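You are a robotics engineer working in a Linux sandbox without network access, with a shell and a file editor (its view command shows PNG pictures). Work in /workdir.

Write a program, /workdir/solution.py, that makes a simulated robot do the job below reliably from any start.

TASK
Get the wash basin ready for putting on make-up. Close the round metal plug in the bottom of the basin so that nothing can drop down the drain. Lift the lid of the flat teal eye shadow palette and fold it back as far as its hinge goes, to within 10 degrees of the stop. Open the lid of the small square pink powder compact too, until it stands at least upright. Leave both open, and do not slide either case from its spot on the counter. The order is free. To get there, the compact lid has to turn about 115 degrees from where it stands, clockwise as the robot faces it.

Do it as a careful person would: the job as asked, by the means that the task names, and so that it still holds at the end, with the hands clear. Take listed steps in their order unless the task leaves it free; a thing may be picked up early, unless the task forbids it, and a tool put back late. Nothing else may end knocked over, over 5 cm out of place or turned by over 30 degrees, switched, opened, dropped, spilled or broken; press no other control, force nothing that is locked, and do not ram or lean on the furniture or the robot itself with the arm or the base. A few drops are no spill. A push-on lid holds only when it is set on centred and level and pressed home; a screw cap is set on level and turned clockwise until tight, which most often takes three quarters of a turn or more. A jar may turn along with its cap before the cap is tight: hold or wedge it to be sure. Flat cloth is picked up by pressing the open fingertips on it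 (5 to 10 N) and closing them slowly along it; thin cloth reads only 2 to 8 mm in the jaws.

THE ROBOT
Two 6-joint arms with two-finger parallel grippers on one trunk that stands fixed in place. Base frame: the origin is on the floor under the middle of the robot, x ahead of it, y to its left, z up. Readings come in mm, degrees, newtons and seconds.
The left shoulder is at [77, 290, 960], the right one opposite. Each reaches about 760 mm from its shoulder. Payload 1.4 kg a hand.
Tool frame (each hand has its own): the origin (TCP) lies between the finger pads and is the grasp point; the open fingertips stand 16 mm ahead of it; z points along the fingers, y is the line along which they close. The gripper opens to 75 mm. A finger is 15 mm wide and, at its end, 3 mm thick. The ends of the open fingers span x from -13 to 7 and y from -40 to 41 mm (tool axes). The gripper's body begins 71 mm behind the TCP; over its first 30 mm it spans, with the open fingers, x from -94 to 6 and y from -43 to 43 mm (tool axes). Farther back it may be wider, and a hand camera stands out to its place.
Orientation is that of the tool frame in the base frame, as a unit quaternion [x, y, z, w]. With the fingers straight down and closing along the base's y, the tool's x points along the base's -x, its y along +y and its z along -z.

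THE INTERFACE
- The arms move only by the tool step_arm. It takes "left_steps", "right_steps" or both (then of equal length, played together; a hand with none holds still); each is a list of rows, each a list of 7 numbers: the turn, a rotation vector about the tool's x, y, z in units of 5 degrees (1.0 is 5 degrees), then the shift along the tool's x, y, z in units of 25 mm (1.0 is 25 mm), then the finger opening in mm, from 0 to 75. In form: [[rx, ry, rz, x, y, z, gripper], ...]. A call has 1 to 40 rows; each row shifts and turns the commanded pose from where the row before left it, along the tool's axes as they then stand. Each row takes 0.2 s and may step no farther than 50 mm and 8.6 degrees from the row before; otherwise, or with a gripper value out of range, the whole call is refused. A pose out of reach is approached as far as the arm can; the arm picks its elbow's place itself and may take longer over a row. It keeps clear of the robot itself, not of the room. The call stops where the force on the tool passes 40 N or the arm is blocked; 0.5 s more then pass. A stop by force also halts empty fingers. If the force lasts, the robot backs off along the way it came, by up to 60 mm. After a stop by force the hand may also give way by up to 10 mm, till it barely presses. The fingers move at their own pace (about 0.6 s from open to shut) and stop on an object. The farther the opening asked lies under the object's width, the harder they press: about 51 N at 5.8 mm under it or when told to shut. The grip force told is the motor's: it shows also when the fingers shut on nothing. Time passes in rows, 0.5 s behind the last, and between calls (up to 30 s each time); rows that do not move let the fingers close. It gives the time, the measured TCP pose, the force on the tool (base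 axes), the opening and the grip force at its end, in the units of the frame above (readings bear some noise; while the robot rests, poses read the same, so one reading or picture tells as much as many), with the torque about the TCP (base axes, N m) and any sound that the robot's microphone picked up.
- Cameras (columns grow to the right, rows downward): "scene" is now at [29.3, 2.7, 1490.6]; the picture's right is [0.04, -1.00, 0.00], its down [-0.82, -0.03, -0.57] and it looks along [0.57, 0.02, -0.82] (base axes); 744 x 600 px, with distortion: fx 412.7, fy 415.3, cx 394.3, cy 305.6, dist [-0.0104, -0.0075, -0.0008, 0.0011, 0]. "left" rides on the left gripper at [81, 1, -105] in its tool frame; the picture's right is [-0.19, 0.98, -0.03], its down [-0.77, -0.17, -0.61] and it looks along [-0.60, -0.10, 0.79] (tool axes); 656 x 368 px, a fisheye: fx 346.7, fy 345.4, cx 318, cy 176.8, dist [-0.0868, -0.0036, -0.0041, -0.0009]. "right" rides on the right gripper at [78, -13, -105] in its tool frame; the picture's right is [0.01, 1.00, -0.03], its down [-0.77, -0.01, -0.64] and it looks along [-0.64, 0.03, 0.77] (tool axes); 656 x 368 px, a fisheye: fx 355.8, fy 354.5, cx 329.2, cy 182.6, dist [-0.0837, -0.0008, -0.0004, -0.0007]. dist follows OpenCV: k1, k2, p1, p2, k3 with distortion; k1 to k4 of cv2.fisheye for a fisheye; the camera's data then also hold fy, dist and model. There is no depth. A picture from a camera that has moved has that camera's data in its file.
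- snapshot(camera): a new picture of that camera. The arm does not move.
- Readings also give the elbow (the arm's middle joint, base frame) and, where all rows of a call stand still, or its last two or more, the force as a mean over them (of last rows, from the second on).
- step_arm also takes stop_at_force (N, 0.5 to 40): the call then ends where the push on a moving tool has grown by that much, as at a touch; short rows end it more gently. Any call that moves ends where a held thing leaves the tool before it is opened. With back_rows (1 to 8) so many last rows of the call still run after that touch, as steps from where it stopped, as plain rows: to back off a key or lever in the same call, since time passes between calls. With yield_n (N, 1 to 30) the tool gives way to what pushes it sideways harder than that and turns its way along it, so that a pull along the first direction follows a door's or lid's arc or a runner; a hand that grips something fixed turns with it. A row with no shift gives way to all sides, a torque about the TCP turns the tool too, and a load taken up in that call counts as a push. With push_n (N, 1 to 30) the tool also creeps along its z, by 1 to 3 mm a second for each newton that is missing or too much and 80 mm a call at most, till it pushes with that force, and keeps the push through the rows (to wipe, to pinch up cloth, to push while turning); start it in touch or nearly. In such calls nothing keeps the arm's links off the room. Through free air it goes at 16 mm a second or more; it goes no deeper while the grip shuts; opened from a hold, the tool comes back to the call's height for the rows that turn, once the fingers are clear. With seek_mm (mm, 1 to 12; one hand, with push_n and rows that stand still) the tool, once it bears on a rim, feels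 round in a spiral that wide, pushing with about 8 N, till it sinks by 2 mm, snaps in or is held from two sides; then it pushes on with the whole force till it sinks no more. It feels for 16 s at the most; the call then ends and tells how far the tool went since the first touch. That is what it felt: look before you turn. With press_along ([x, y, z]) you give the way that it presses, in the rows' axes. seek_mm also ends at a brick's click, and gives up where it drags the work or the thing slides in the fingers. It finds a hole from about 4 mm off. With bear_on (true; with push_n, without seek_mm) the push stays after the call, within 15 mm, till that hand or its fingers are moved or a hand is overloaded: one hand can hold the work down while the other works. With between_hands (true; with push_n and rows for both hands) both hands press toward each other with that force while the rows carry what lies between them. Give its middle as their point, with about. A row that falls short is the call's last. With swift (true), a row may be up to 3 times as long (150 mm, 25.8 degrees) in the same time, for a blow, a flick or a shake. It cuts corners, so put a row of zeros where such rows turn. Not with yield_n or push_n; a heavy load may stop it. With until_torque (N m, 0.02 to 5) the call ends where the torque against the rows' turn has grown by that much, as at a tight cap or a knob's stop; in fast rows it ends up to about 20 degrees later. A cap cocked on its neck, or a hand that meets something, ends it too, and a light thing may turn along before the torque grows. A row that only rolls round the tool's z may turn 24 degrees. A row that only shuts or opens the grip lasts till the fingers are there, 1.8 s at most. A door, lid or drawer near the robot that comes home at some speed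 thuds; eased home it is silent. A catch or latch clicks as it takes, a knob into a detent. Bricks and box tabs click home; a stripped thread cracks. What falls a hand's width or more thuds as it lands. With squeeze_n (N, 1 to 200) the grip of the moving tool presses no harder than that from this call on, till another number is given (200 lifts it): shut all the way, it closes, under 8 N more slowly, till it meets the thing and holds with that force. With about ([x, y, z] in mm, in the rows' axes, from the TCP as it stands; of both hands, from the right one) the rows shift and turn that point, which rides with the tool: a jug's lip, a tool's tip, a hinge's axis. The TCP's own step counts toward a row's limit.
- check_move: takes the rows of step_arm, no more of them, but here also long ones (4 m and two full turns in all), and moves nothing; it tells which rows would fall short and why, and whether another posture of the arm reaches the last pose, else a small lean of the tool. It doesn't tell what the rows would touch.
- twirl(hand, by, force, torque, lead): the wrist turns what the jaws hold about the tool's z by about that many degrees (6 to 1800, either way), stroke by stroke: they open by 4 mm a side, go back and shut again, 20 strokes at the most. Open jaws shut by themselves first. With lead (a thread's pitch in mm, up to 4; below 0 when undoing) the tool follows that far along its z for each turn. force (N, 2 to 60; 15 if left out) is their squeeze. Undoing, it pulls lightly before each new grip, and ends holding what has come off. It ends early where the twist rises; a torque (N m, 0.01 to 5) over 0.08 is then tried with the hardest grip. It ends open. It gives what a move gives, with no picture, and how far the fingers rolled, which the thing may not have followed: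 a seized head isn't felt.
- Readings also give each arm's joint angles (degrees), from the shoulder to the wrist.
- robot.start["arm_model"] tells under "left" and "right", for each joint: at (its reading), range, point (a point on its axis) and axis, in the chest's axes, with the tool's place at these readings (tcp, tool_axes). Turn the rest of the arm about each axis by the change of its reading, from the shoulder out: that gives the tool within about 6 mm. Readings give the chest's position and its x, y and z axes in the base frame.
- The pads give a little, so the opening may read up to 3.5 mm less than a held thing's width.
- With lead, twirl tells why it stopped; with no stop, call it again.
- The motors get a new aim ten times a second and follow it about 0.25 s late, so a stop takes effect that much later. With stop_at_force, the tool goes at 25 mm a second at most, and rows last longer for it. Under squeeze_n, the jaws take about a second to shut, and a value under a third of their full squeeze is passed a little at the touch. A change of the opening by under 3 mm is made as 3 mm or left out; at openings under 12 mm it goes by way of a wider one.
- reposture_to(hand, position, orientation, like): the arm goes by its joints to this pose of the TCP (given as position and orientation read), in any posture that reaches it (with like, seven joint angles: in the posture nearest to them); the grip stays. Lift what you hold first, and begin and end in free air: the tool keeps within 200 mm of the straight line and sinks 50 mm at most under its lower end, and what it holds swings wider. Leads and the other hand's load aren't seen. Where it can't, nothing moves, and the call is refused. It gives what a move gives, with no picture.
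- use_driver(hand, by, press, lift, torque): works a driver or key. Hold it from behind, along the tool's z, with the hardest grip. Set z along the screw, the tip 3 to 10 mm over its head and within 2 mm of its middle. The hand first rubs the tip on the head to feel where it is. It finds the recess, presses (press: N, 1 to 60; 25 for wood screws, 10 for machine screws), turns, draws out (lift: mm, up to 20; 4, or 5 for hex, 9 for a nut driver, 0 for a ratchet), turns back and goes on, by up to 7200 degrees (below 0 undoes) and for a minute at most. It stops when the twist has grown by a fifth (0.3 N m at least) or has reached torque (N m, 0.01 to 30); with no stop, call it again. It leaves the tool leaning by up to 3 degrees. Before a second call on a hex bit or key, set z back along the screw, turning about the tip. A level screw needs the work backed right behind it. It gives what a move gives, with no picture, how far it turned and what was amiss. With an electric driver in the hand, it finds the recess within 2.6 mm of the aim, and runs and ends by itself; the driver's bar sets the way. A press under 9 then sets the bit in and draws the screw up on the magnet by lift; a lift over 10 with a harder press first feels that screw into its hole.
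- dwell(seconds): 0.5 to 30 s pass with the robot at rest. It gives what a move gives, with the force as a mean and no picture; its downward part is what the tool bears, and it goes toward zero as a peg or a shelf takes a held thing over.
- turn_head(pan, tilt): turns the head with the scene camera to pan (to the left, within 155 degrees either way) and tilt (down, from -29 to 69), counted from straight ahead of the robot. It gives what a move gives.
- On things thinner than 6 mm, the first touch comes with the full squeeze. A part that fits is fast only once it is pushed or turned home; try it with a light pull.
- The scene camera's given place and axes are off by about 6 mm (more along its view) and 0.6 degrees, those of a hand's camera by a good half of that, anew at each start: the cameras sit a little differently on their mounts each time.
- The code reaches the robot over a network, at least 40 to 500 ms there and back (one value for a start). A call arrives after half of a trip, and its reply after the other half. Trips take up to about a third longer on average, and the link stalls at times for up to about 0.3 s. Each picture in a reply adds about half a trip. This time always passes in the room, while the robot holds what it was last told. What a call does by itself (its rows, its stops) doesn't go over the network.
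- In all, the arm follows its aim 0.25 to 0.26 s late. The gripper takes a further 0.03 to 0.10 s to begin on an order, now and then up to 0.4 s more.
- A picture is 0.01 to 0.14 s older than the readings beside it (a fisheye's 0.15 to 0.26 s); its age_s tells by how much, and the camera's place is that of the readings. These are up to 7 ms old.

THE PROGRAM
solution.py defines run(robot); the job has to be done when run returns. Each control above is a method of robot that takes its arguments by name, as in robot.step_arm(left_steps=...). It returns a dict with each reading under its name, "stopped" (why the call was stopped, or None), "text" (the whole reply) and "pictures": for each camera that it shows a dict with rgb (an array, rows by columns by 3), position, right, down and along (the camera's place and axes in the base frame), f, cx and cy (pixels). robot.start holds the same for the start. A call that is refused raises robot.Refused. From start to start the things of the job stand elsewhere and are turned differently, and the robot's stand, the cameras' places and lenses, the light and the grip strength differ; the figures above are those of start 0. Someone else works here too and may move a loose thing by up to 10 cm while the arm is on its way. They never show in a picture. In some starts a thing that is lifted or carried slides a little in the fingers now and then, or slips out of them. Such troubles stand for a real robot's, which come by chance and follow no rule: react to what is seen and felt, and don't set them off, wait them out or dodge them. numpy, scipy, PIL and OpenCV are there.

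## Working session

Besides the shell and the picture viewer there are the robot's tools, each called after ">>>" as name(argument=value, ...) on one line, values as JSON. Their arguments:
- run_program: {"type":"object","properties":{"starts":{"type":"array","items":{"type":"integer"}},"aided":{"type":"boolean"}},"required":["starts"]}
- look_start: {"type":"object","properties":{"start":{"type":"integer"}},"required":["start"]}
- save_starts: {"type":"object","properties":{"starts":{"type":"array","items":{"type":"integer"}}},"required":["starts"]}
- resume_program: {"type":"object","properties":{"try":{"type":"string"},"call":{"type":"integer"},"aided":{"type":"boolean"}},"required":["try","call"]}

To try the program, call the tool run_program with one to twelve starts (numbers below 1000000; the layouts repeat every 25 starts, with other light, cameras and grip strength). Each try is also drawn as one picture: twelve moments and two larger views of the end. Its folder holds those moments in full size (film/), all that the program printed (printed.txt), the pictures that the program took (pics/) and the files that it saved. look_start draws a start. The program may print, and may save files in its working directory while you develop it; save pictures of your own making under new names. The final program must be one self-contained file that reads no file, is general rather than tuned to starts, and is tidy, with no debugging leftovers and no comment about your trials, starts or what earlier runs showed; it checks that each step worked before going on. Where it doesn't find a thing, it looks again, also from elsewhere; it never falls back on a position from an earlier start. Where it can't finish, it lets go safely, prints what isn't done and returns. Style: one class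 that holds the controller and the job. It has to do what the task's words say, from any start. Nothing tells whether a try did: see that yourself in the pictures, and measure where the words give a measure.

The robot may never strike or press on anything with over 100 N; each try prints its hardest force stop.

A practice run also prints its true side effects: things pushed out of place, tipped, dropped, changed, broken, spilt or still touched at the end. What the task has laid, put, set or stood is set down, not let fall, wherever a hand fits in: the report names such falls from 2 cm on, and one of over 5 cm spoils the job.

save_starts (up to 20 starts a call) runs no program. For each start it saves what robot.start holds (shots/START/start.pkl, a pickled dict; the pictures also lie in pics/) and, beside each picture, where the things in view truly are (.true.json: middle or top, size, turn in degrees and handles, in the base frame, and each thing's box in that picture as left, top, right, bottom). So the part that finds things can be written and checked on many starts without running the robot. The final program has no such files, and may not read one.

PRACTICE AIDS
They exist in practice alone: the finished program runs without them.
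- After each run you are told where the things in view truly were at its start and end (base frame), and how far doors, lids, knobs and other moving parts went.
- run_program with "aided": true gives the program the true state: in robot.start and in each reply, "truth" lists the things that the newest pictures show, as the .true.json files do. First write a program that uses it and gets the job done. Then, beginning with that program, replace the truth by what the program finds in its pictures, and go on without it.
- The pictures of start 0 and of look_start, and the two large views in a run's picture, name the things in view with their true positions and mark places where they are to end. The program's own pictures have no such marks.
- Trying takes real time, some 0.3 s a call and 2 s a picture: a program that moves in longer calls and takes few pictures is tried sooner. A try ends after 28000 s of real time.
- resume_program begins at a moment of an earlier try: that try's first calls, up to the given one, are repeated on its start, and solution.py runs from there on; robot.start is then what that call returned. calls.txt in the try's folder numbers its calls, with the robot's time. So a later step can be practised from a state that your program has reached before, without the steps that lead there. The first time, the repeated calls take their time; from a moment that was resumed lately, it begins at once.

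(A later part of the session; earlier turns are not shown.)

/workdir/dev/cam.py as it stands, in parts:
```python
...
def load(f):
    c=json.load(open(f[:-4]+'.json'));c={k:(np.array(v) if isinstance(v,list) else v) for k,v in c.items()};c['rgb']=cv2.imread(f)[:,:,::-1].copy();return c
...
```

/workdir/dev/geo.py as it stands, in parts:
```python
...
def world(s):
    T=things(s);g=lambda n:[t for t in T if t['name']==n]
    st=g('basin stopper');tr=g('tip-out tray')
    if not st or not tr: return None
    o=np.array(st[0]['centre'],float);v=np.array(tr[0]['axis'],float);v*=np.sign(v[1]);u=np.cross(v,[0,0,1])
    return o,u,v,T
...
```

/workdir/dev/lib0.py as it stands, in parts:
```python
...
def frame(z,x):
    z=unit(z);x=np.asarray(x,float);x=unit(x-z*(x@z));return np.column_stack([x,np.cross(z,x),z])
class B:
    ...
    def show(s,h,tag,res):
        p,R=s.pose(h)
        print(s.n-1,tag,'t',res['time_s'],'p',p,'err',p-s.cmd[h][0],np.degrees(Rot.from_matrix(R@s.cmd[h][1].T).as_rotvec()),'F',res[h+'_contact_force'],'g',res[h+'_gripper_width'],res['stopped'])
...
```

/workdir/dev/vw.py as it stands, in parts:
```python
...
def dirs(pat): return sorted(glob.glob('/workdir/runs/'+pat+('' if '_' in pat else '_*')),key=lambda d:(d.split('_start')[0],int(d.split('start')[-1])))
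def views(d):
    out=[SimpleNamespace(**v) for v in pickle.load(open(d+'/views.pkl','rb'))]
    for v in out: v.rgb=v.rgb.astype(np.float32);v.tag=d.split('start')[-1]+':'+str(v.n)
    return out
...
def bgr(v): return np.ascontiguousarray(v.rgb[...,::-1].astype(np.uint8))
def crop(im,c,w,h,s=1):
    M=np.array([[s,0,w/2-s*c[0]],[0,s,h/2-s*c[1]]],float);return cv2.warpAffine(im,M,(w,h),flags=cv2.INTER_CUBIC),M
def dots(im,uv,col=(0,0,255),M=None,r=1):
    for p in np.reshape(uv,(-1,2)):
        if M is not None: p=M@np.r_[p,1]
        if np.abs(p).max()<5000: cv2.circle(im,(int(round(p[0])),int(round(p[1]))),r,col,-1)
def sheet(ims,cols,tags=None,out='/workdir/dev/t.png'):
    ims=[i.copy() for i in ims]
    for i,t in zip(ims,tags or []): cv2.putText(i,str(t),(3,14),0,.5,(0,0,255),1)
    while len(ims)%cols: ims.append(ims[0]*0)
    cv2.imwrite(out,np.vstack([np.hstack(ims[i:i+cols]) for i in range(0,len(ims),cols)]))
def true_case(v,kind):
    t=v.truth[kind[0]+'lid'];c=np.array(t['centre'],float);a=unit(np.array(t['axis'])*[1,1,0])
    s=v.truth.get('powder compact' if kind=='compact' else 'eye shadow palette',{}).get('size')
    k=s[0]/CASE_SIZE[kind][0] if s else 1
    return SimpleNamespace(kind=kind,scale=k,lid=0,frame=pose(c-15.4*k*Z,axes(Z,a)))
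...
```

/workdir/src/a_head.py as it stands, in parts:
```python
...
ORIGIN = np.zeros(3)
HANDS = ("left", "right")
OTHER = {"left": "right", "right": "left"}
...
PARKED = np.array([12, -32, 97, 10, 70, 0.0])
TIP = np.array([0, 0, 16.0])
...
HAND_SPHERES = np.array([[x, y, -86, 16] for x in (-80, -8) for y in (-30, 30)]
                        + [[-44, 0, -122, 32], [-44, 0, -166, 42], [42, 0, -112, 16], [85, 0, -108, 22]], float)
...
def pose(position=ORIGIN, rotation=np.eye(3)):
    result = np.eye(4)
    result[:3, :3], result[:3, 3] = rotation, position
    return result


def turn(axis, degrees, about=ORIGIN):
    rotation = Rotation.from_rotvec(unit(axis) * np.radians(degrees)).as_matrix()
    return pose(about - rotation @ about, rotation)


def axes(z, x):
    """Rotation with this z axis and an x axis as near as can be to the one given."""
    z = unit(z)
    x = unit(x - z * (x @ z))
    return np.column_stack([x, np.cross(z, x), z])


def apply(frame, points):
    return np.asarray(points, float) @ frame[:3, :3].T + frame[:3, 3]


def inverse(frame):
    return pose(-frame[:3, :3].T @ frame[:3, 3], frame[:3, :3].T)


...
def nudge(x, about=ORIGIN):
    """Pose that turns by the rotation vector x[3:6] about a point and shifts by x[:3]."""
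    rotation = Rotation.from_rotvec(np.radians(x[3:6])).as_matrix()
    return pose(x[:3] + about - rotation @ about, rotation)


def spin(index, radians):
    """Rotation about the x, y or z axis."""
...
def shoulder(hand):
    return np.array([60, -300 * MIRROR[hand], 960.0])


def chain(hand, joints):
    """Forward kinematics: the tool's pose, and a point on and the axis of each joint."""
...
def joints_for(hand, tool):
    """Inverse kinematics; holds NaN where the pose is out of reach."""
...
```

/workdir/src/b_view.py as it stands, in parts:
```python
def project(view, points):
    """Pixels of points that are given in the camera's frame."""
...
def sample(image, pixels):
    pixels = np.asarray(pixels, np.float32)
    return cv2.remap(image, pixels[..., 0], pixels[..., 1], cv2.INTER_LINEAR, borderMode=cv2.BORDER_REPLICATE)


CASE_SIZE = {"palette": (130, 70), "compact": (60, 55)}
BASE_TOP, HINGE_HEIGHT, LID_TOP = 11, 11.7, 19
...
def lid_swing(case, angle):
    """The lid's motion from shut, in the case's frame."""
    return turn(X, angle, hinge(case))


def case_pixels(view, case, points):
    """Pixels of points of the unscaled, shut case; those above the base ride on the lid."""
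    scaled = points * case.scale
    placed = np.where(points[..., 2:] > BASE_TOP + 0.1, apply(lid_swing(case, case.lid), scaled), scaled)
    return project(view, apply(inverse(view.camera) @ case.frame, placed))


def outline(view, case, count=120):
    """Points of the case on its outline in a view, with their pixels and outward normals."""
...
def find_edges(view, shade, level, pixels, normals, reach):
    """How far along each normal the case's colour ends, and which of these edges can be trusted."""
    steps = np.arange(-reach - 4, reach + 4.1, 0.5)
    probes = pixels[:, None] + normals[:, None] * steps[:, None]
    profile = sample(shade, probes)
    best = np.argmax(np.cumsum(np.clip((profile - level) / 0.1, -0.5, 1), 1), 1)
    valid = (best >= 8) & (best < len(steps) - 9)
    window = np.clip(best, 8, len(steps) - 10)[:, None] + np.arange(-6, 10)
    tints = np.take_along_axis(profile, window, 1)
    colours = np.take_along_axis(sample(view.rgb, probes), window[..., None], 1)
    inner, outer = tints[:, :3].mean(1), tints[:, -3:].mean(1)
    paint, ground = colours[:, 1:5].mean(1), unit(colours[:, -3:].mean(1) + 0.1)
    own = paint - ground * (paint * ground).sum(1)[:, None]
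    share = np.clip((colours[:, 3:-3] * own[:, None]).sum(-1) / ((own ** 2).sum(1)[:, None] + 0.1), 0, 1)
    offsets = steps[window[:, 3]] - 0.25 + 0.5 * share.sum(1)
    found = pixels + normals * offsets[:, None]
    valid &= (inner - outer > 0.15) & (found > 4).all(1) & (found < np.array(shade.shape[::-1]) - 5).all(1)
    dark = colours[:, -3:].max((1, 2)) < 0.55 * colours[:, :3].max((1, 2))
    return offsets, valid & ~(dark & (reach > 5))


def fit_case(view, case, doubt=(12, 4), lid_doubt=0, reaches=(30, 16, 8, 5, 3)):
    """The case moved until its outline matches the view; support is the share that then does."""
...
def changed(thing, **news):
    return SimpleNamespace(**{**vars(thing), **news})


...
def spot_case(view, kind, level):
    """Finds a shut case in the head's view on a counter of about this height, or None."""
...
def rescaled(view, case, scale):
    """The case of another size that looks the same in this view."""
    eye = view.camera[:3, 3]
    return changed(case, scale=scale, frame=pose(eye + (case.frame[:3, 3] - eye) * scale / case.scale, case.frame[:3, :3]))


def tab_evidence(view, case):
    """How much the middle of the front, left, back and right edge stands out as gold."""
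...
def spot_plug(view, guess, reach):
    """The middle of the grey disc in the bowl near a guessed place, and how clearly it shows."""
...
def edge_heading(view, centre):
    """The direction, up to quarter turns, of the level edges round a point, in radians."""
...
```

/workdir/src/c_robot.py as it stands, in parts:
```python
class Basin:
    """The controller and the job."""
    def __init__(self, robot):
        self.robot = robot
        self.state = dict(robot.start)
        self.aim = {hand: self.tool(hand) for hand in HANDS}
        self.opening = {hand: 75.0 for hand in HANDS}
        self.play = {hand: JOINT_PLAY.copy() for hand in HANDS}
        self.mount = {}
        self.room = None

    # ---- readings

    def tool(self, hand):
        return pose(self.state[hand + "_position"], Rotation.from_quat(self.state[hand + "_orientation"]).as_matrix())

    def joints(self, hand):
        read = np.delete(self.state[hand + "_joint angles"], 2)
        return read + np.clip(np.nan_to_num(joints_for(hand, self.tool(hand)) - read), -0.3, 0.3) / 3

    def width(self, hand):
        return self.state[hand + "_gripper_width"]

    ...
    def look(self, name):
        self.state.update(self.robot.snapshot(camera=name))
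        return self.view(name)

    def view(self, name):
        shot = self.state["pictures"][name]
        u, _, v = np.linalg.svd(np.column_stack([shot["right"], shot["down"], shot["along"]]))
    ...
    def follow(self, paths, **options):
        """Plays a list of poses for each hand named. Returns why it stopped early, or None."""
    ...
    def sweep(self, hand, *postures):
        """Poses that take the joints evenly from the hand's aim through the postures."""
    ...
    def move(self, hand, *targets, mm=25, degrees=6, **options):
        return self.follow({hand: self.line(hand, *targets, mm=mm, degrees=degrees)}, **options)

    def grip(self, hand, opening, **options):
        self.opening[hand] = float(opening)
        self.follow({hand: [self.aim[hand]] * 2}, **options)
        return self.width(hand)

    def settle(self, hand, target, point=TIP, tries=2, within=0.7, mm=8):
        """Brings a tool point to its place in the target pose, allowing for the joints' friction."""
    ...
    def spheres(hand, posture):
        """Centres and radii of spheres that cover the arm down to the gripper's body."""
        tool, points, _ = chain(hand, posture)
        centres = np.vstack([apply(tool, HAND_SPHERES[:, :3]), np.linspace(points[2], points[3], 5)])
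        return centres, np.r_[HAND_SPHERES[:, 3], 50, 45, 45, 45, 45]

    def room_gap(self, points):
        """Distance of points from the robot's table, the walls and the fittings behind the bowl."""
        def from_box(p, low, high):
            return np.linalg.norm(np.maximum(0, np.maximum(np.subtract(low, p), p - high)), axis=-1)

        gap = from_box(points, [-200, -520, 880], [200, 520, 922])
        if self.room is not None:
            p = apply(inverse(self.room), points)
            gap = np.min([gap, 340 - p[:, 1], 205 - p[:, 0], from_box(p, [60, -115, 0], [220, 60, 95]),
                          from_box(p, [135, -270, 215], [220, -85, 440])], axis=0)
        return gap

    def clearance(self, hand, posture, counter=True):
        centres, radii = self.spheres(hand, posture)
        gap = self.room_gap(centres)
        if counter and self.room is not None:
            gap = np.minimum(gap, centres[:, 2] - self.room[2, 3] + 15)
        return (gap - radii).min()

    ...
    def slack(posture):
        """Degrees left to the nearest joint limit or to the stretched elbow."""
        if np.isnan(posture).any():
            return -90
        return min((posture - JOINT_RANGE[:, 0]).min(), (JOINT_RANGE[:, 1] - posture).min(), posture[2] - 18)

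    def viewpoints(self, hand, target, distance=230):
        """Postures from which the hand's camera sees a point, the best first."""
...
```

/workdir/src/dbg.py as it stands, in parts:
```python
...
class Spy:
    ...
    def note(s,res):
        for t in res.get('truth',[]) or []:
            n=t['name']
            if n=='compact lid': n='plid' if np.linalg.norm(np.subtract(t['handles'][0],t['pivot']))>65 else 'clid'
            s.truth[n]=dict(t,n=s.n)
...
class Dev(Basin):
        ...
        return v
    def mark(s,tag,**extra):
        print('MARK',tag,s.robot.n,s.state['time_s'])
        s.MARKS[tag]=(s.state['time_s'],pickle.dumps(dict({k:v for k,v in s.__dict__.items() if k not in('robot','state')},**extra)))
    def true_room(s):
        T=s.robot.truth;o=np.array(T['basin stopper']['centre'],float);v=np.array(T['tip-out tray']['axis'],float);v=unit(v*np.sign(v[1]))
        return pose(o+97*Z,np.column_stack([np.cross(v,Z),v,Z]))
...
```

```bash
cd /workdir && python - <<'E'
f='/workdir/src/b_view.py';s=open(f).read()
s=s.replace("offsets = steps[window[:, 3]] - 0.25 + 0.5 * share.sum(1)","offsets = steps[window[:, 3]] + 0.5 * share.sum(1)")
s+='''
def fingertip_pixel(light, guess):
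    """The topmost point of the dark finger near a pixel."""
    zoom, corner = 4, guess - 22
    grid = np.stack(np.meshgrid(np.arange(44 * zoom), np.arange(56 * zoom)), -1) / zoom + corner
    patch = sample(cv2.GaussianBlur(light, (0, 0), 0.6), grid)
    dark, bright = np.percentile(patch, 4), np.median(patch[:25 * zoom])
    for _ in range(2):
        _, labels, stats, _ = cv2.connectedComponentsWithStats((patch <= (dark + bright) / 2).astype(np.uint8))
        finger = labels == 1 + np.argmax(stats[1:, cv2.CC_STAT_AREA])
        top = np.argmax(finger.sum(1) >= 2 * zoom)
        column = np.average(np.arange(44 * zoom), weights=finger[top:top + 3 * zoom].sum(0) + 1e-9)
        bright = np.median(patch[max(0, top - 5 * zoom):max(1, top - 2 * zoom), max(0, int(column) - 4 * zoom):int(column) + 4 * zoom])
        bright = max(bright, dark + 1)
    return corner + np.array([column, top]) / zoom


def fit_mount(view, light, mount):
    """The camera's pose on the hand, corrected by where the open fingertips show."""
    tips = np.array([[5.5, -39.6, 16], [5.5, 39.6, 16]])
    seen = np.array([fingertip_pixel(light, guess) for guess in project(view, apply(inverse(mount), tips))])

    def moved(x):
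        return nudge(x * np.repeat([2.5, 0.3], 3), mount[:3, 3]) @ mount

    def cost(x):
        return np.r_[(project(view, apply(inverse(moved(x)), tips)) - seen).ravel() / 0.4, x]

    return moved(least_squares(cost, np.zeros(6)).x)


def astride(point, lean, side, up=1, across=Y):
    """Tool pose with the jaws across a level axis and the deepest corner of the fingertips at a point's height."""
    along = np.cross(across, Z)
    rotation = axes(np.sin(np.radians(lean)) * along - up * np.cos(np.radians(lean)) * Z, side * along)
    return pose(point - rotation @ TIP + up * 5.5 * abs(rotation[2, 0]) * Z, rotation)

'''
open(f,'w').write(s)
f='/workdir/src/c_robot.py';s=open(f).read()
s=s.replace("""from_box(p, [135, -270, 215], [220, -85, 440])], axis=0)""","""from_box(p, [135, -270, 215], [220, -85, 440]), from_box(p, [self.bottle_front, -250, 0], [220, -155, 185])], axis=0)""")
s=s.replace("        self.room = None\n","        self.room = None\n        self.bottle_front = 20\n")
s=s.replace("""        self.state.update(self.robot.snapshot(camera=name))
        return self.view(name)""","""        self.state.update(self.robot.snapshot(camera=name))
        view = self.view(name)
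        if name in HANDS and self.width(name) > 74.3:
            self.brightest[name] = np.maximum(self.brightest[name], view.rgb.max(-1))
        return view""")
s=s.replace("        self.mount = {}\n","        self.mount = {}\n        self.brightest = {hand: self.view(hand).rgb.max(-1) for hand in HANDS}\n")
open(f,'w').write(s)
E
cat > dev/lays.py <<'E'
exec(open('/workdir/dev/vw.py').read())
sys.path.insert(0,'/workdir/dev');import geo
np.set_printoptions(precision=1)
def layout(s):
    o,u,v,T=geo.world(s);b=Basin.__new__(Basin);b.room=pose(o+97*Z,np.column_stack([u,v,Z]));tr={}
    for t in T:
        n=t['name']
        if n=='compact lid': n='plid' if np.linalg.norm(np.subtract(t['handles'][0],t['pivot']))>65 else 'clid'
        tr[n]=t
    if dirs('044_start%d'%s): tr.update(views(dirs('044_start%d'%s)[0])[-1].truth)
    cs=[true_case(SimpleNamespace(truth=tr),k) for k in('palette','compact')]
    b.bottle_front=max(20,apply(inverse(b.room),cs[1].frame[:3,3])[0]+55)
    return b,cs
E
cat > dev/q.py <<'E'
exec(open('dev/lays.py').read())
for s in range(25):
  b,cs=layout(s);o=f'{s:2d}'
  for c in cs:
    best=[];bx=[];W,D=CASE_SIZE[c.kind]
    for h,lean,side,al in product(HANDS,range(-48,49,6),(1,-1),(-50,-35,-20,20,35,50) if c.kind=='palette' else (0,)):
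        q=joints_for(h,c.frame@astride(np.array([al,0,10]),lean,side));sl=b.slack(q)
        if sl>3: cl=b.clearance(h,q);best.append((min(sl,15)+min(cl,25)-5*max(0,15-cl)-.1*abs(lean)-.05*abs(al),h[0],lean,side,al,round(sl),round(cl)))
    for h,lean,side,al in product(HANDS,range(-80,81,10),(1,-1),(-W/2+12,0,W/2-12)):
        q=joints_for(h,c.frame@lid_swing(c,115)@pose([al,D/2-12,15],spin(0,-np.pi/2))@astride(ORIGIN,lean,side));sl=b.slack(q)
        if sl>3: cl=b.clearance(h,q);bx.append((min(sl,15)+min(cl,25)-5*max(0,15-cl)-.1*abs(lean)-.05*abs(al),h[0],lean,round(al),round(sl),round(cl)))
    o+=' | %-24s X %-18s'%tuple(' '.join(map(str,max(x)[1:])) if x else '-' for x in(best,bx))
  print(o)
E
python dev/q.py
```

```text
 0 | -                        X r 70 -53 36 28     | r 6 1 0 33 31            X l 0 0 57 25       
 1 | l -6 -1 20 27 26         X l 0 0 19 27        | l 0 -1 0 43 42           X r 0 0 22 55       
 2 | l 18 -1 -20 26 32        X l 60 0 29 49       | r -12 1 0 16 108         X r 0 0 38 129      
 3 | -                        X -                  | r 0 -1 0 29 112          X r 60 18 12 26     
 4 | l 24 -1 -20 29 29        X l 10 0 23 137      | r 6 1 0 32 34            X l 0 0 49 41       
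 5 | -                        X -                  | r 0 1 0 30 46            X l -10 0 24 112    
 6 | l 18 -1 -20 27 27        X l 0 0 24 69        | l 0 1 0 22 40            X l 0 0 51 84       
 7 | l 24 -1 -20 19 54        X l 50 0 30 69       | r 0 1 0 44 28            X r 10 0 20 33      
 8 | l -36 1 20 24 58         X l -20 53 48 30     | r -36 1 0 53 33          X l -30 18 43 37    
 9 | -                        X l -40 0 48 46      | r 0 1 0 36 65            X l -20 18 25 120   
10 | l 42 -1 -20 31 42        X l 70 0 32 25       | r 0 -1 0 36 86           X r 50 18 44 24     
11 | l 36 -1 50 14 7          X l 0 0 46 86        | l 42 1 0 9 30            X l 0 0 55 98       
12 | l -36 1 20 34 57         X l -20 53 50 27     | r -18 -1 0 30 33         X l -40 18 22 54    
13 | l 42 -1 -20 29 31        X l 20 0 37 137      | r 0 -1 0 37 79           X r 70 -18 22 12    
14 | l 48 -1 -20 30 27        X l 50 0 33 69       | r 24 -1 0 59 29          X r 40 -18 37 31    
15 | l 48 -1 -20 26 26        X l 40 0 30 95       | r 0 1 0 39 63            X l 0 0 42 75       
16 | l 48 -1 -50 9 26         X l 50 0 33 74       | r -6 1 0 47 26           X l 0 0 34 73       
17 | l 12 -1 -35 45 25        X l 20 0 19 68       | l 0 1 0 46 80            X r 40 -18 15 35    
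18 | -                        X -                  | r 0 -1 0 41 69           X l -50 0 31 31     
19 | l 36 -1 -20 29 28        X l 20 0 37 136      | r 0 1 0 35 72            X r 0 0 28 39       
20 | l 24 -1 -20 23 26        X l 40 0 40 98       | r -12 -1 0 40 28         X r -30 18 33 28    
21 | -                        X l 0 0 39 53        | l 0 1 0 43 46            X l 0 0 48 39       
22 | l 48 -1 -35 58 25        X l 10 0 33 97       | l 0 1 0 26 61            X r 20 -18 15 26    
23 | -                        X -                  | r -48 1 0 30 26          X r -60 18 4 36     
24 | -                        X l 40 0 17 37       | r 0 1 0 34 66            X l 0 0 51 65       
```

```bash
cd /workdir && cat > dev/q.py <<'E'
exec(open('dev/lays.py').read())
for s in range(25):
    b,cs=layout(s);c=cs[0];W,D=np.array(CASE_SIZE[c.kind])*c.scale;h='left';rad=(c.frame[:3,3]-shoulder(h))[:2]
    o=f'{s:2d} r{np.linalg.norm(rad):.0f} d{np.degrees(np.angle((c.frame[0,1]+1j*c.frame[1,1])/(rad[0]+1j*rad[1]))):.0f} '
    A=[];B=[]
    if s in(0,3,5,9,11,16,18,21,23,24):
      for lean,side,al,yaw,roll in product(range(-50,51,5),(1,-1),(-56,-35,-20,20,35,56),range(-25,26,5),(-4,0,4)):
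        P=np.array([al,0,10]);q=joints_for(h,c.frame@turn(Z,yaw)@turn(X,roll,P)@astride(P,lean,side));sl=b.slack(q)
        if sl>3:
            cl=b.clearance(h,q)
            if cl>5:A.append((-abs(yaw)-abs(roll)+.05*sl,lean,side,al,'yaw',yaw,'roll',roll,round(sl),round(cl)))
    for lean,side,yaw,roll in product(range(-50,31,5),(1,-1),range(-20,21,5),range(-20,21,5)):
        P=np.array([0,D/2+3,13]);q=joints_for(h,c.frame@turn(Z,yaw)@turn(Y,roll,P)@astride(P,lean,side,across=-X));sl=b.slack(q)
        if sl>3:
            cl=b.clearance(h,q)
            if cl>5:B.append((-abs(yaw)-.5*abs(roll)+.05*min(sl,20)+.05*min(cl,25),lean,side,'yaw',yaw,'roll',roll,round(sl),round(cl)))
    print(o,'%-32s TAB %s'%tuple(' '.join(map(str,max(x)[1:])) if x else '-' for x in(A,B)))
ims=[]
for s,k in((5,1),(23,1),(14,2),(3,1)):
    v=views(dirs('044_start%d'%s)[0])[k];n=['palette','compact'][k-1];f=fit_case(v,true_case(v,n));D=CASE_SIZE[n][1]
    im,M=crop(bgr(v),case_pixels(v,f,np.array([0,D/2,14])),380,380,6);dots(im,case_pixels(v,f,np.array(list(product((-7.5,7.5),(D/2,D/2+4),(13,17))))),M=M,r=2);ims.append(im)
sheet(ims,4)
E
python dev/q.py; ls runs/030*/pics runs/03[1-3]*/pics | head -40 | tr '\n' ' '
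```

```text
 0 r700 d134  50 -1 -56 yaw -5 roll -4 18 23   TAB -50 1 yaw 0 roll -15 19 26
 1 r418 d-13  -                                TAB 30 -1 yaw 0 roll 0 70 14
 2 r548 d129  -                                TAB 5 1 yaw 0 roll -15 12 15
 3 r578 d-166  -                                TAB -50 1 yaw 0 roll 0 70 13
 4 r571 d58  -                                TAB 30 1 yaw 5 roll -5 7 7
 5 r699 d-179  -                                TAB -45 1 yaw 0 roll 0 28 40
 6 r547 d49  -                                TAB 30 1 yaw 15 roll 0 9 5
 7 r596 d108  -                                TAB -25 1 yaw 0 roll -10 3 6
 8 r626 d-59  -                                TAB 30 -1 yaw 0 roll 20 10 51
 9 r675 d-47  -50 1 56 yaw 0 roll 0 16 22      TAB -
10 r649 d114  -                                TAB -15 -1 yaw 0 roll -20 14 10
11 r550 d27  45 -1 56 yaw 0 roll 0 30 5       TAB 30 -1 yaw -15 roll 15 22 6
12 r615 d-61  -                                TAB 30 1 yaw 0 roll 10 4 22
13 r622 d49  -                                TAB 30 -1 yaw 5 roll -20 14 6
14 r686 d78  -                                TAB -
15 r678 d66  -                                TAB -
16 r714 d64  50 -1 -56 yaw 0 roll 0 24 22     TAB -
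17 r465 d103  -                                TAB 25 1 yaw 0 roll 0 12 22
18 r717 d11  -                                TAB -
19 r613 d54  -                                TAB 30 1 yaw 10 roll -10 7 11
20 r596 d90  -                                TAB 30 -1 yaw 0 roll -20 26 23
21 r536 d-5  -35 1 -56 yaw 0 roll 4 19 6      TAB 30 -1 yaw 0 roll 0 42 10
22 r556 d58  -                                TAB 30 1 yaw 10 roll -20 14 9
23 r578 d-161  -40 1 -56 yaw 15 roll -4 15 7    TAB -20 1 yaw 0 roll 0 32 54
24 r715 d25  -                                TAB -
runs/030_start23/pics: 000_left.json 000_left.png 000_right.json 000_right.png 000_scene.json 000_scene.png 002_left.json 002_left.png 004_left.json 004_left.png 010_left.json 010_left.png 013_left.json 013_left.png 015_left.json 015_left.png 021_left.json 021_left.png 027_left.json 027_left.png 033_left.json 033_left.png 039_left.json 039_left.png 041_left.json 041_left.png 043_left.json 043_left.png 046_left.json 046_left.png 048_left.json 048_left.png  runs/031_start1/pics: 000_left.json 000_left.png 000_right.json 000_right.png 000_scene.json 
```

View /workdir/dev/t.png

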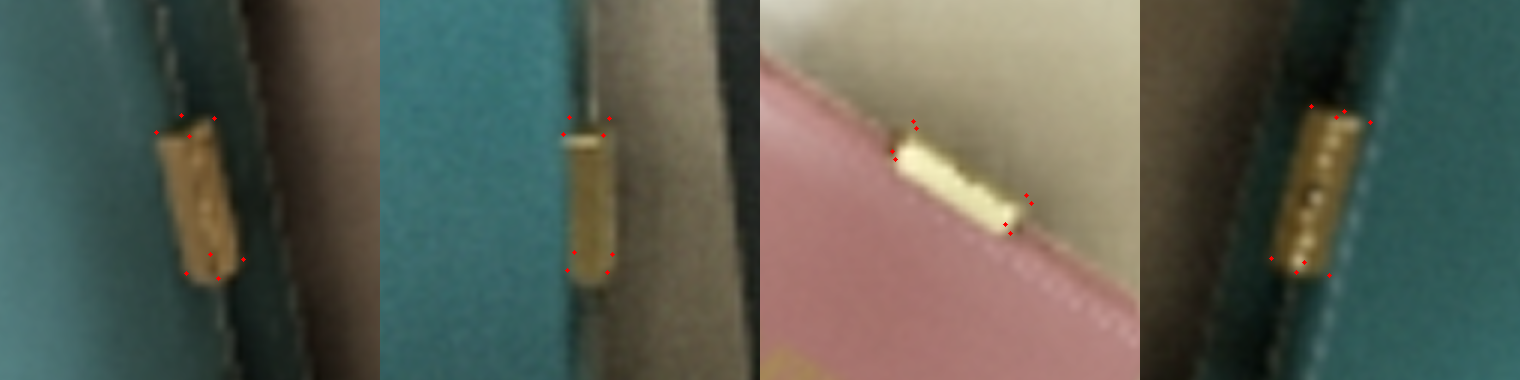

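```bash
cd /workdir && ls src dev/*.py | tr '\n' ' ' && tail -22 src/c_robot.py
```

```text
dev/a1.py dev/a2.py dev/a3.py dev/c1.py dev/cam.py dev/crop.py dev/e1.py dev/e10.py dev/e11.py dev/e12.py dev/e13.py dev/e14.py dev/e15.py dev/e16.py dev/e17.py dev/e18.py dev/e2.py dev/e3.py dev/e4.py dev/e5.py dev/e6.py dev/e7.py dev/e8.py dev/e9.py dev/geo.py dev/j1.py dev/kin.py dev/lay.py dev/lays.py dev/lg.py dev/lib0.py dev/lib1.py dev/lib2.py dev/mont.py dev/o1.py dev/o2.py dev/o3.py dev/o4.py dev/o5.py dev/p1.py dev/q.py dev/summ.py dev/tile.py dev/vis0.py dev/vw.py  src: a_head.py b_view.py c_robot.py dbg.py mk         return (gap - radii).min()

    @staticmethod
    def slack(posture):
        """Degrees left to the nearest joint limit or to the stretched elbow."""
        if np.isnan(posture).any():
            return -90
        return min((posture - JOINT_RANGE[:, 0]).min(), (JOINT_RANGE[:, 1] - posture).min(), posture[2] - 18)

    def viewpoints(self, hand, target, distance=230):
        """Postures from which the hand's camera sees a point, the best first."""
        found = []
        for azimuth, elevation, roll, more in product(range(0, 360, 20), (40, 50, 60, 70), (-60, -30, 0, 30, 60), (0, 60)):
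            sight = spin(2, np.radians(azimuth)) @ spin(1, np.radians(elevation)) @ X
            rotation = axes(sight, -Z) @ spin(2, np.radians(roll)) @ spin(1, np.radians(45))
            posture = joints_for(hand, pose(target - (distance + more) * sight - rotation @ HAND_SPHERES[-1, :3], rotation))
            if self.slack(posture) > 6 and self.clearance(hand, posture) > 35:
                found.append((0.15 * abs(roll) + 0.15 * more + 0.05 * abs(posture[5]) - elevation, posture))
        return [posture for _, posture in sorted(found, key=lambda item: item[0])]

    def park(self, *hands):
        self.follow({hand: self.sweep(hand, PARKED) for hand in hands})
```

```bash
cd /workdir && python - <<'E'
f='/workdir/src/c_robot.py';s=open(f).read()
s=s[:s.index("    def park(self")]+'''    def arm_gap(self, postures):
        (first, r1), (second, r2) = (self.spheres(hand, postures[hand]) for hand in HANDS)
        return (np.linalg.norm(first[:, None] - second, axis=-1) - r1[:, None] - r2).min()

    def travel(self, hand, goal, load=12):
        """Takes the arm to a posture, drawing it in on the way as far as the room demands."""
        def gap(posture):
            tips = apply(chain(hand, posture)[0], [[0, -38, 10], [0, 38, 10]])
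            free = np.minimum(self.room_gap(tips), tips[:, 2] - self.room[2, 3] - 40).min() - load
            arms = self.arm_gap({hand: posture, OTHER[hand]: self.joints(OTHER[hand])})
            return min(self.clearance(hand, posture), free, arms)

        def margin(route):
            gaps = np.array([gap(q) for a, b in zip(route, route[1:]) for q in np.linspace(a, b, 9)])
            return min(0, gaps.min() - min(gaps[0], gaps[-1], 30) + 2) + 0.3 * min(0, gaps[10:17].min() - 35)

        start = self.joints(hand)
        routes = [[start, start + share * (PARKED - start), goal + share * (PARKED - goal), goal]
                  for amount in (0, 0.15, 0.3, 0.5, 0.8) for share in amount * np.array([[0, 1, 1, 0, 0, 0], [1, 1, 1, 1, 1, 0]])]
        reason = self.follow({hand: self.sweep(hand, *max(routes, key=margin)[1:])})
        if reason:
            raise RuntimeError(f"the {hand} arm was stopped on its way: {reason}")

    def park(self, *hands):
        self.follow({hand: self.sweep(hand, PARKED) for hand in hands})
'''
open(f,'w').write(s)
E
cat > src/d_job.py <<'E'

    # ---- finding things

    def spot(self, kind):
        """Finds a shut case with the head's camera, turning the head and the arms aside if need be."""
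        for attempt, pan in enumerate((None, 15, 45, -15)):
            if pan is not None:
                self.state.update(self.robot.turn_head(pan=pan, tilt=52))
            if attempt > 1:
                self.follow({hand: self.sweep(hand, PARKED - [0, 0, 8 * attempt, 0, 0, 0]) for hand in HANDS})
            view = self.look("scene")
            case = spot_case(view, kind, USUAL_COUNTER_HEIGHT)
            if case is not None:
                return changed(case, tab=tab_evidence(view, case))
        raise RuntimeError(f"the {kind} is nowhere to be seen")

    def survey(self):
        """Sets the room's frame: over the plug on the counter's level, x toward the taps."""
        self.park(*HANDS)
        palette, compact = (self.spot(kind).frame[:3, 3] for kind in CASE_SIZE)
        view = self.view("scene")
        plug, clearness = spot_plug(view, (palette + compact) / 2 - PLUG_DEPTH * Z, 230)
        if clearness < 0.025:
            raise RuntimeError("the plug is nowhere to be seen")
        heading = edge_heading(view, plug + PLUG_DEPTH * Z)
        turns = [spin(2, heading + quarter * np.pi / 2) for quarter in range(4)]
        self.room = pose(plug + PLUG_DEPTH * Z, max(turns, key=lambda r: r[:, 1] @ (palette - compact)))
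        self.bottle_front = max(20, apply(inverse(self.room), compact)[0] + 55)

    def calibrate(self, hand):
        self.mount.pop(hand, None)
        view = self.look(hand)
        self.mount[hand] = fit_mount(view, self.brightest[hand], inverse(self.tool(hand)) @ view.camera)

    def track(self, hand, case, doubt=(4, 1.5), least=0.4, **options):
        """The case as a new picture from the hand shows it, in the frame of that arm's readings."""
        view = self.look(hand)
        fit = fit_case(view, case, doubt, reaches=(12, 6, 4, 3), **options)
        if fit.support < 0.8:
            shifts = [ORIGIN] + [side * doubt[0] * view.camera[:3, axis] for axis in (0, 1) for side in (-1.5, 1.5)]
            others = [fit_case(view, changed(case, frame=pose(shift) @ case.frame), doubt, **options) for shift in shifts]
            fit = min([fit] + others, key=lambda other: other.miss + 0.05 * (other is not fit))
        if fit.support < least:
            raise RuntimeError(f"the {hand} camera has lost the {case.kind}")
        return fit

    def inspect(self, kind):
        """Finds a case and, from close by, the side that bears its tab."""
        case = self.spot(kind)
        centre = apply(case.frame, LID_TOP * Z)
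        hand = min(HANDS, key=lambda h: np.linalg.norm(centre - shoulder(h)))
        postures, tab = self.viewpoints(hand, centre), case.tab
        for _ in range(4):
            if not postures:
                break
            self.travel(hand, postures[0])
            self.calibrate(hand)
            close = self.track(hand, case, (12, 3), least=0.6)
            tab = tab + tab_evidence(self.view(hand), close)
            if np.diff(np.sort(tab))[-1] > 0.12:
                break
            eyes = [apply(chain(hand, q)[0], HAND_SPHERES[-1, :3]) for q in postures]
            postures = [q for q, eye in zip(postures, eyes) if np.linalg.norm(eye - eyes[0]) > 50]
        return changed(case, frame=case.frame @ turn(Z, 90 * np.argmax(tab)))

    # ---- taking a case by its lid

    def lid_grips(self, case):
        """Ways to pinch the lid across its depth: the hand and the tool's pose in the case's frame, best first."""
        half_width, half_depth = np.array(CASE_SIZE[case.kind]) * case.scale / 2
        on_tab = case.kind == "compact"
        places = [0] if on_tab else [side * x for x in (21, 33, 45, half_width - 9) for side in (-1, 1)]
        found = []
        for hand, lean, side, x in product(HANDS, range(-48, 49, 4), (1, -1), places):
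            point = np.array([x, TAB_LENGTH / 2 * on_tab, HINGE_HEIGHT * case.scale + 1.2])
            frame = astride(point, lean, side)
            posture = joints_for(hand, case.frame @ frame)
            slack = self.slack(posture)
            if slack > 3:
                gap = self.clearance(hand, posture)
                score = min(slack, 25) + min(gap, 35) - 5 * max(0, 18 - gap) - 0.15 * abs(lean) - 0.15 * abs(x)
                found.append(SimpleNamespace(hand=hand, frame=frame, point=point, score=score, extra=TAB_LENGTH * on_tab, up=1))
        return sorted(found, key=lambda grip: -grip.score)

    def close_in(self, case, grip):
        """Brings the open jaws astride the case, the rear finger first where the fit is tight."""
        hand, out = grip.hand, grip.up * Z
        face = LID_TOP * case.scale * (grip.up > 0)
        hover = pose(out * (abs(face - grip.point[2]) + 12)) @ grip.frame
        for _ in range(2):
            self.settle(hand, case.frame @ hover, tries=1, mm=15)
            case = self.track(hand, case)
        spare = 75 - (CASE_SIZE[case.kind][1] + grip.extra) * case.scale
        deep = pose(-2 * out) @ grip.frame
        if spare < 14:
            rear = grip.point - 37.5 * Y
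            level = pose(out * (abs(face - grip.point[2]) - 5)) @ turn(X, 8 * grip.up, rear) @ grip.frame
            self.settle(hand, case.frame @ pose((spare / 2 - 5) * Y + 10 * out) @ level, tries=1)
            self.settle(hand, case.frame @ pose((spare / 2 - 4) * Y) @ level, tries=1)
            case = self.track(hand, case)
            self.settle(hand, case.frame @ pose((spare / 2 + 0.5) * Y) @ level, tries=1)
            case = self.track(hand, case)
            deep = pose((spare / 2 + 2) * Y) @ deep
        self.settle(hand, case.frame @ deep, tries=1, mm=3)
        return self.track(hand, case)

    def pinch(self, case, grip):
        """Pinches the case across its depth, which also tells its size, at the grip's height."""
        hand, nominal = grip.hand, CASE_SIZE[case.kind][1] + grip.extra
        case = self.close_in(case, grip)
        width = self.grip(hand, 0, squeeze_n=20) + 0.4
        if abs(width / nominal / case.scale - 1) > 0.05:
            raise RuntimeError(f"the {hand} hand has missed the {case.kind}")
        case = self.track(hand, rescaled(self.view(hand), case, width / nominal))
        for _ in range(2):
            rise = (apply(grip.frame, TIP) - apply(inverse(case.frame) @ self.tool(hand), TIP))[2]
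            if abs(rise) < (1 if grip.up > 0 else 2.5):
                break
            self.grip(hand, min(75, width + 5))
            self.settle(hand, pose(rise * case.frame[:3, 2]) @ self.tool(hand))
            self.grip(hand, 0)
            case = self.track(hand, case)
        self.grip(hand, 0, squeeze_n=200)
        return case
E
sed -i 's/^BASE_TOP, HINGE_HEIGHT, LID_TOP = .*/BASE_TOP, HINGE_HEIGHT, LID_TOP, TAB_LENGTH = 11, 11.7, 19, 4\nUSUAL_COUNTER_HEIGHT, PLUG_DEPTH = 800, 97/' src/b_view.py
python - <<'E'
f='/workdir/src/dbg.py';s=open(f).read()
s=s.replace("    def mark(s,","""    def track(s,h,case,*a,**k):
        try: f=Basin.track(s,h,case,*a,**k)
        finally: s.VIEWS[-1]['guess']=vars(case)
        s.VIEWS[-1]['fit']=vars(f);T=inverse(f.frame)@s.tool(h);y=T[:3,1]*np.sign(T[np.argmax(np.abs(T[:3,1])),1]);t=s.robot.truth.get(f.kind[0]+'lid',{})
        print(s.robot.n,h[0],f'sup {f.support:.2f} k {f.scale:.3f} lid {f.lid:.0f} tip',apply(T,TIP),'y',np.degrees(y).round(1),'g',s.width(h),'| true',*np.array(t.get('pivot',[]),int),t.get('now'))
        return f
    def mark(s,""")
open(f,'w').write(s)
E
cat > dev/j2.py <<'E'
def job(b):
    b.survey();print(inverse(b.true_room())@b.room[:,3]);b.calibrate('right')
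    case=b.inspect('palette');g=b.lid_grips(case)[0];h=g.hand;print(g.point,g.frame[:3,2]*100,g.score)
    b.travel(h,joints_for(h,case.frame@pose(30*Z-30*g.frame[:3,2])@g.frame));b.calibrate(h)
    case=b.track(h,case,(12,3));b.mark('pre',case=case,g=g)
    case=b.pinch(case,g);b.mark('held',case=case,g=g)
    held=inverse(b.tool(h))@case.frame
    b.move(h,pose(50*Z-20*b.aim[h][:3,2])@b.aim[h],mm=10)
    c2=b.track(h,changed(case,frame=b.tool(h)@held));b.mark('up',case=case,g=g,held=inverse(b.tool(h))@c2.frame)
E
cat > dev/fits.py <<'E'
# fits.py RUN [n ...] : overlays of the tracked fits
exec(open('/workdir/dev/vw.py').read())
d=dirs(sys.argv[1])[-1];V=[v for v in views(d) if (str(v.n) in sys.argv[2:] if sys.argv[2:] else hasattr(v,'guess'))];ims=[]
for v in V:
    im=bgr(v)
    if hasattr(v,'guess'): dots(im,outline(v,SimpleNamespace(**getattr(v,'fit',v.guess)))[1][::2],(0,0,255) if hasattr(v,'fit') else (0,255,255))
    ims.append(cv2.resize(im,(520,292),interpolation=cv2.INTER_AREA) if v.fisheye else crop(im,np.array(im.shape[1::-1])/2-[0,60],520,292,.9)[0])
sheet(ims,min(3,len(ims)),[v.tag for v in V])
E
src/mk j2
```

```text
(no output)
```

>>> run_program(starts=[6], aided=true)

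```text
start 6: the program ran to its end; ended at 32 s after 23 calls; force stops 0; side effects: the hand isn't clear of palette/lid; picture: runs/045_start6/film.png
truly, at the start (base frame, mm): basin stopper middle [532.0, 342.0, 703.0], slid to 14.0 (shut 0.0, open 14.0); compact lid middle [513.0, 607.0, 817.0], turned to -0.0 degrees (shut 0.0, open 115.0); compact lid middle [438.0, 104.0, 816.0], turned to -0.0 degrees (shut 0.0, open 115.0); powder compact middle [438.0, 104.0, 806.0], turned 75.0 degrees; tip-out tray middle [333.0, 392.0, 667.0], turned to -0.0 degrees (shut 0.0, open 40.0); soap pump middle [605.0, 150.0, 974.0], slid to -0.0 (shut 0.0, open 12.0); soap bottle middle [606.0, 143.0, 877.0], turned -113.0 degrees; eye shadow palette middle [513.0, 606.0, 807.0], turned 173.0 degrees; bathroom light switch middle [280.0, 686.0, 1205.0], turned to 50.0 degrees (shut 0.0, open 50.0); fan switch middle [332.0, 683.0, 1195.0], turned to -0.0 degrees (shut 0.0, open 50.0); bath soap box middle [691.0, 113.0, 1057.0], turned -93.0 degrees
truly, at the end (base frame, mm): basin stopper middle [532.0, 342.0, 703.0], slid to 14.0 (shut 0.0, open 14.0); compact lid middle [514.0, 607.0, 817.0], turned to -0.0 degrees (shut 0.0, open 115.0); compact lid middle [438.0, 104.0, 816.0], turned to -0.0 degrees (shut 0.0, open 115.0); eye shadow palette middle [514.0, 607.0, 807.0], turned 174.0 degrees; hot basin tap middle [687.0, 361.0, 849.0], turned to 0.0 degrees (shut 0.0, open 120.0); tip-out tray middle [333.0, 392.0, 667.0], turned to -0.0 degrees (shut 0.0, open 40.0); drain lift rod middle [701.0, 305.0, 871.0], slid to -0.0 (shut 0.0, open 20.0); cold basin tap middle [681.0, 251.0, 849.0], turned to 0.0 degrees (shut 0.0, open 120.0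); fan switch middle [332.0, 683.0, 1195.0], turned to -0.0 degrees (shut 0.0, open 50.0); bathroom light switch middle [280.0, 686.0, 1205.0], turned to 50.0 degrees (shut 0.0, open 50.0)
truly, parts that move: basin stopper slides from 0 (shut) to 14 (open) mm: 14 at the start, 14 to 14 on the way, 14 at the end; compact lid turns from 0 (shut) to 115 (open) degrees: -0 at the start, -0 to -0 on the way, -0 at the end; compact lid turns from 0 (shut) to 115 (open) degrees: -0 at the start, -0 to -0 on the way, -0 at the end; tip-out tray turns from 0 (shut) to 40 (open) degrees: -0 at the start, -0 to -0 on the way, -0 at the end; soap pump slides from 0 (shut) to 12 (open) mm: -0 at the start, -0 to -0 on the way, -0 at the end; bathroom light switch turns from 0 (shut) to 50 (open) degrees: 50 at the start, 50 to 50 on the way, 50 at the end; fan switch turns from 0 (shut) to 50 (open) degrees: -0 at the start, -0 to -0 on the way, -0 at the end; hot basin tap turns from 0 (shut) to 120 (open) degrees: 0 at the start, 0 to 0 on the way, 0 at the end
so far: 1
18 l sup 0.55 k 0.965 lid 0 tip [19.6  4.8 24.8] y [-0.3 56.8  7.4] g 75.0 | true 509 572 815 -0.0
19 TEXT stops so far: 1
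20 l sup 0.56 k 0.965 lid 0 tip [19.4  4.8 24.9] y [-0.2 56.8  7.1] g 75.0 | true 510 572 815 -0.0
21 TEXT the left forearm leant on something, up to 11 N
21 TEXT stops so far: 2
21 TEXT stopped in row 4 (left hand): the arm was blocked; the commanded pose is now the measured one
22 l sup 0.47 k 0.965 lid 0 tip [19.6  6.1 23. ] y [-0.2 57.1  4.5] g 75.0 | true 510 572 815 -0.0
23 TEXT stops so far: 2
Traceback (most recent call last):
  File "solution.py", line 783, in run
    try: job(b)
         ~~~^^^
  File "solution.py", line 791, in job
    case=b.pinch(case,g);b.mark('held',case=case,g=g)
  File "solution.py", line 727, in pinch
    raise RuntimeError(f"the {hand} hand has missed the {case.kind}")
RuntimeError: the left hand has missed the palette
```

```bash
cd /workdir && dev/last | head -22; python dev/fits.py 045 7 10 12 18 22 20; cat > dev/lg2.py <<'E'
exec(open('/workdir/dev/vw.py').read())
d=dirs(sys.argv[1])[-1];L=pickle.load(open(d+'/log.pkl','rb'))
for e in L['log']:
    if int(sys.argv[2])<=e['n']<=int(sys.argv[3]): print(e['n'],e['h'][0],e['tool'][:3,3],'q',e['q'].round(),'lag',e['lag'],e['g'],(e['stop'] or '')[:30])
E
python dev/lg2.py 045 8 23; python - <<'E'
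exec(open('/workdir/dev/lays.py').read())
b,cs=layout(6);L=pickle.load(open(dirs('045')[0]+'/log.pkl','rb'))['log']
for e in L[-6:]:
    C,r=b.spheres('left',e['q']);print(e['n'],(b.room_gap(C)).round())
print(apply(inverse(b.room),C).round()[-5:])
E
```

```text
[  0.3 -14.9   0.    1. ]
8 l sup 0.88 k 0.965 lid 0 tip [22.8 -9.3 79.5] y [ 42.2  34.4 -17.9] g 75.0 | true 509 572 815 -0.0
[21.   0.  12.5] [ 46.9   0.  -88.3] 37.13571723493564
11 l sup 0.51 k 0.965 lid 0 tip [27.6 -8.3 70.3] y [-0.7 57.3  0.5] g 75.0 | true 509 572 815 -0.0
MARK pre 11 16.2
12 TEXT the left forearm leant on something, up to 13 N
12 TEXT stops so far: 1
12 TEXT stopped in row 3 (left hand): the arm was blocked; the commanded pose is now the measured one
13 l sup 0.53 k 0.965 lid 0 tip [27.8 -6.9 66.4] y [-0.1 57.3  1.2] g 75.0 | true 509 572 815 -0.0
14 TEXT the left forearm leant on something, up to 11 N
14 TEXT stops so far: 1
15 l sup 0.54 k 0.965 lid 0 tip [32.4 -1.4 55. ] y [ 1.1 57.2  2.9] g 75.0 | true 509 572 815 -0.0
16 TEXT the left forearm leant on something, up to 8 N
16 TEXT stops so far: 1
17 TEXT stops so far: 1
18 l sup 0.55 k 0.965 lid 0 tip [19.6  4.8 24.8] y [-0.3 56.8  7.4] g 75.0 | true 509 572 815 -0.0
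19 TEXT stops so far: 1
20 l sup 0.56 k 0.965 lid 0 tip [19.4  4.8 24.9] y [-0.2 56.8  7.1] g 75.0 | true 510 572 815 -0.0
21 TEXT the left forearm leant on something, up to 11 N
21 TEXT stops so far: 2
21 TEXT stopped in row 4 (left hand): the arm was blocked; the commanded pose is now the measured one
22 l sup 0.47 k 0.965 lid 0 tip [19.6  6.1 23. ] y [-0.2 57.1  4.5] g 75.0 | true 510 572 815 -0.0
9 l [529.1 603.  889.3] q [-36.  59.  37.  61.  72. -39.] lag [-0.   0.1  0.5  0.3 -0.   0.3] 75.0 
12 l [529.1 604.7 886.1] q [-35.  62.  34.  63.  73. -39.] lag [-0.  -0.1  0.3 -0.2 -0.   0.1] 75.0 stopped in row 3 (left hand): 
14 l [533.2 610.2 872.7] q [-35.  62.  36.  60.  73. -41.] lag [-1.3  3.3 -1.4  1.8 -0.2  0.1] 75.0 
16 l [522.2 610.8 852.7] q [-34.  55.  55.  46.  79. -41.] lag [ 0.3 -1.   0.8 -0.5  0.4  0.1] 75.0 
17 l [521.9 611.  844.4] q [-34.  54.  58.  43.  79. -41.] lag [ 0.2 -0.3  0.2 -0.1  0.4  0.1] 75.0 
19 l [522.3 610.8 844.1] q [-34.  54.  58.  42.  78. -41.] lag [ 0.3 -0.1  0.7 -0.7 -0.3  0.2] 75.0 
21 l [521.4 616.  841.6] q [-36.  58.  51.  48.  76. -41.] lag [ 0.  -0.1  0.2 -0.1 -0.   0.1] 75.0 stopped in row 4 (left hand): 
23 l [521.3 616.1 841.5] q [-36.  58.  51.  48.  76. -41.] lag [ 0.  -0.1  0.1 -0.1  0.1  0.1] 0.0 
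14 [110.  50. 102.  43.  76.  76.  67.  63. 175. 205. 171. 133.  94.]
16 [120.  60. 110.  51.  89.  92.  77.  71. 198. 212. 187. 149. 111.]
17 [120.  61. 111.  52.  89.  94.  77.  71. 199. 211. 188. 151. 113.]
19 [120.  61. 111.  51.  89.  93.  77.  71. 200. 211. 188. 150. 113.]
21 [108.  48. 101.  41.  76.  78.  67.  63. 188. 204. 175. 136.  96.]
23 [108.  48. 101.  41.  76.  78.  68.  63. 188. 204. 175. 136.  96.]
[[-280.   87.  301.]
 [-231.  126.  295.]
 [-181.  165.  289.]
 [-132.  204.  283.]
 [ -83.  244.  277.]]
```

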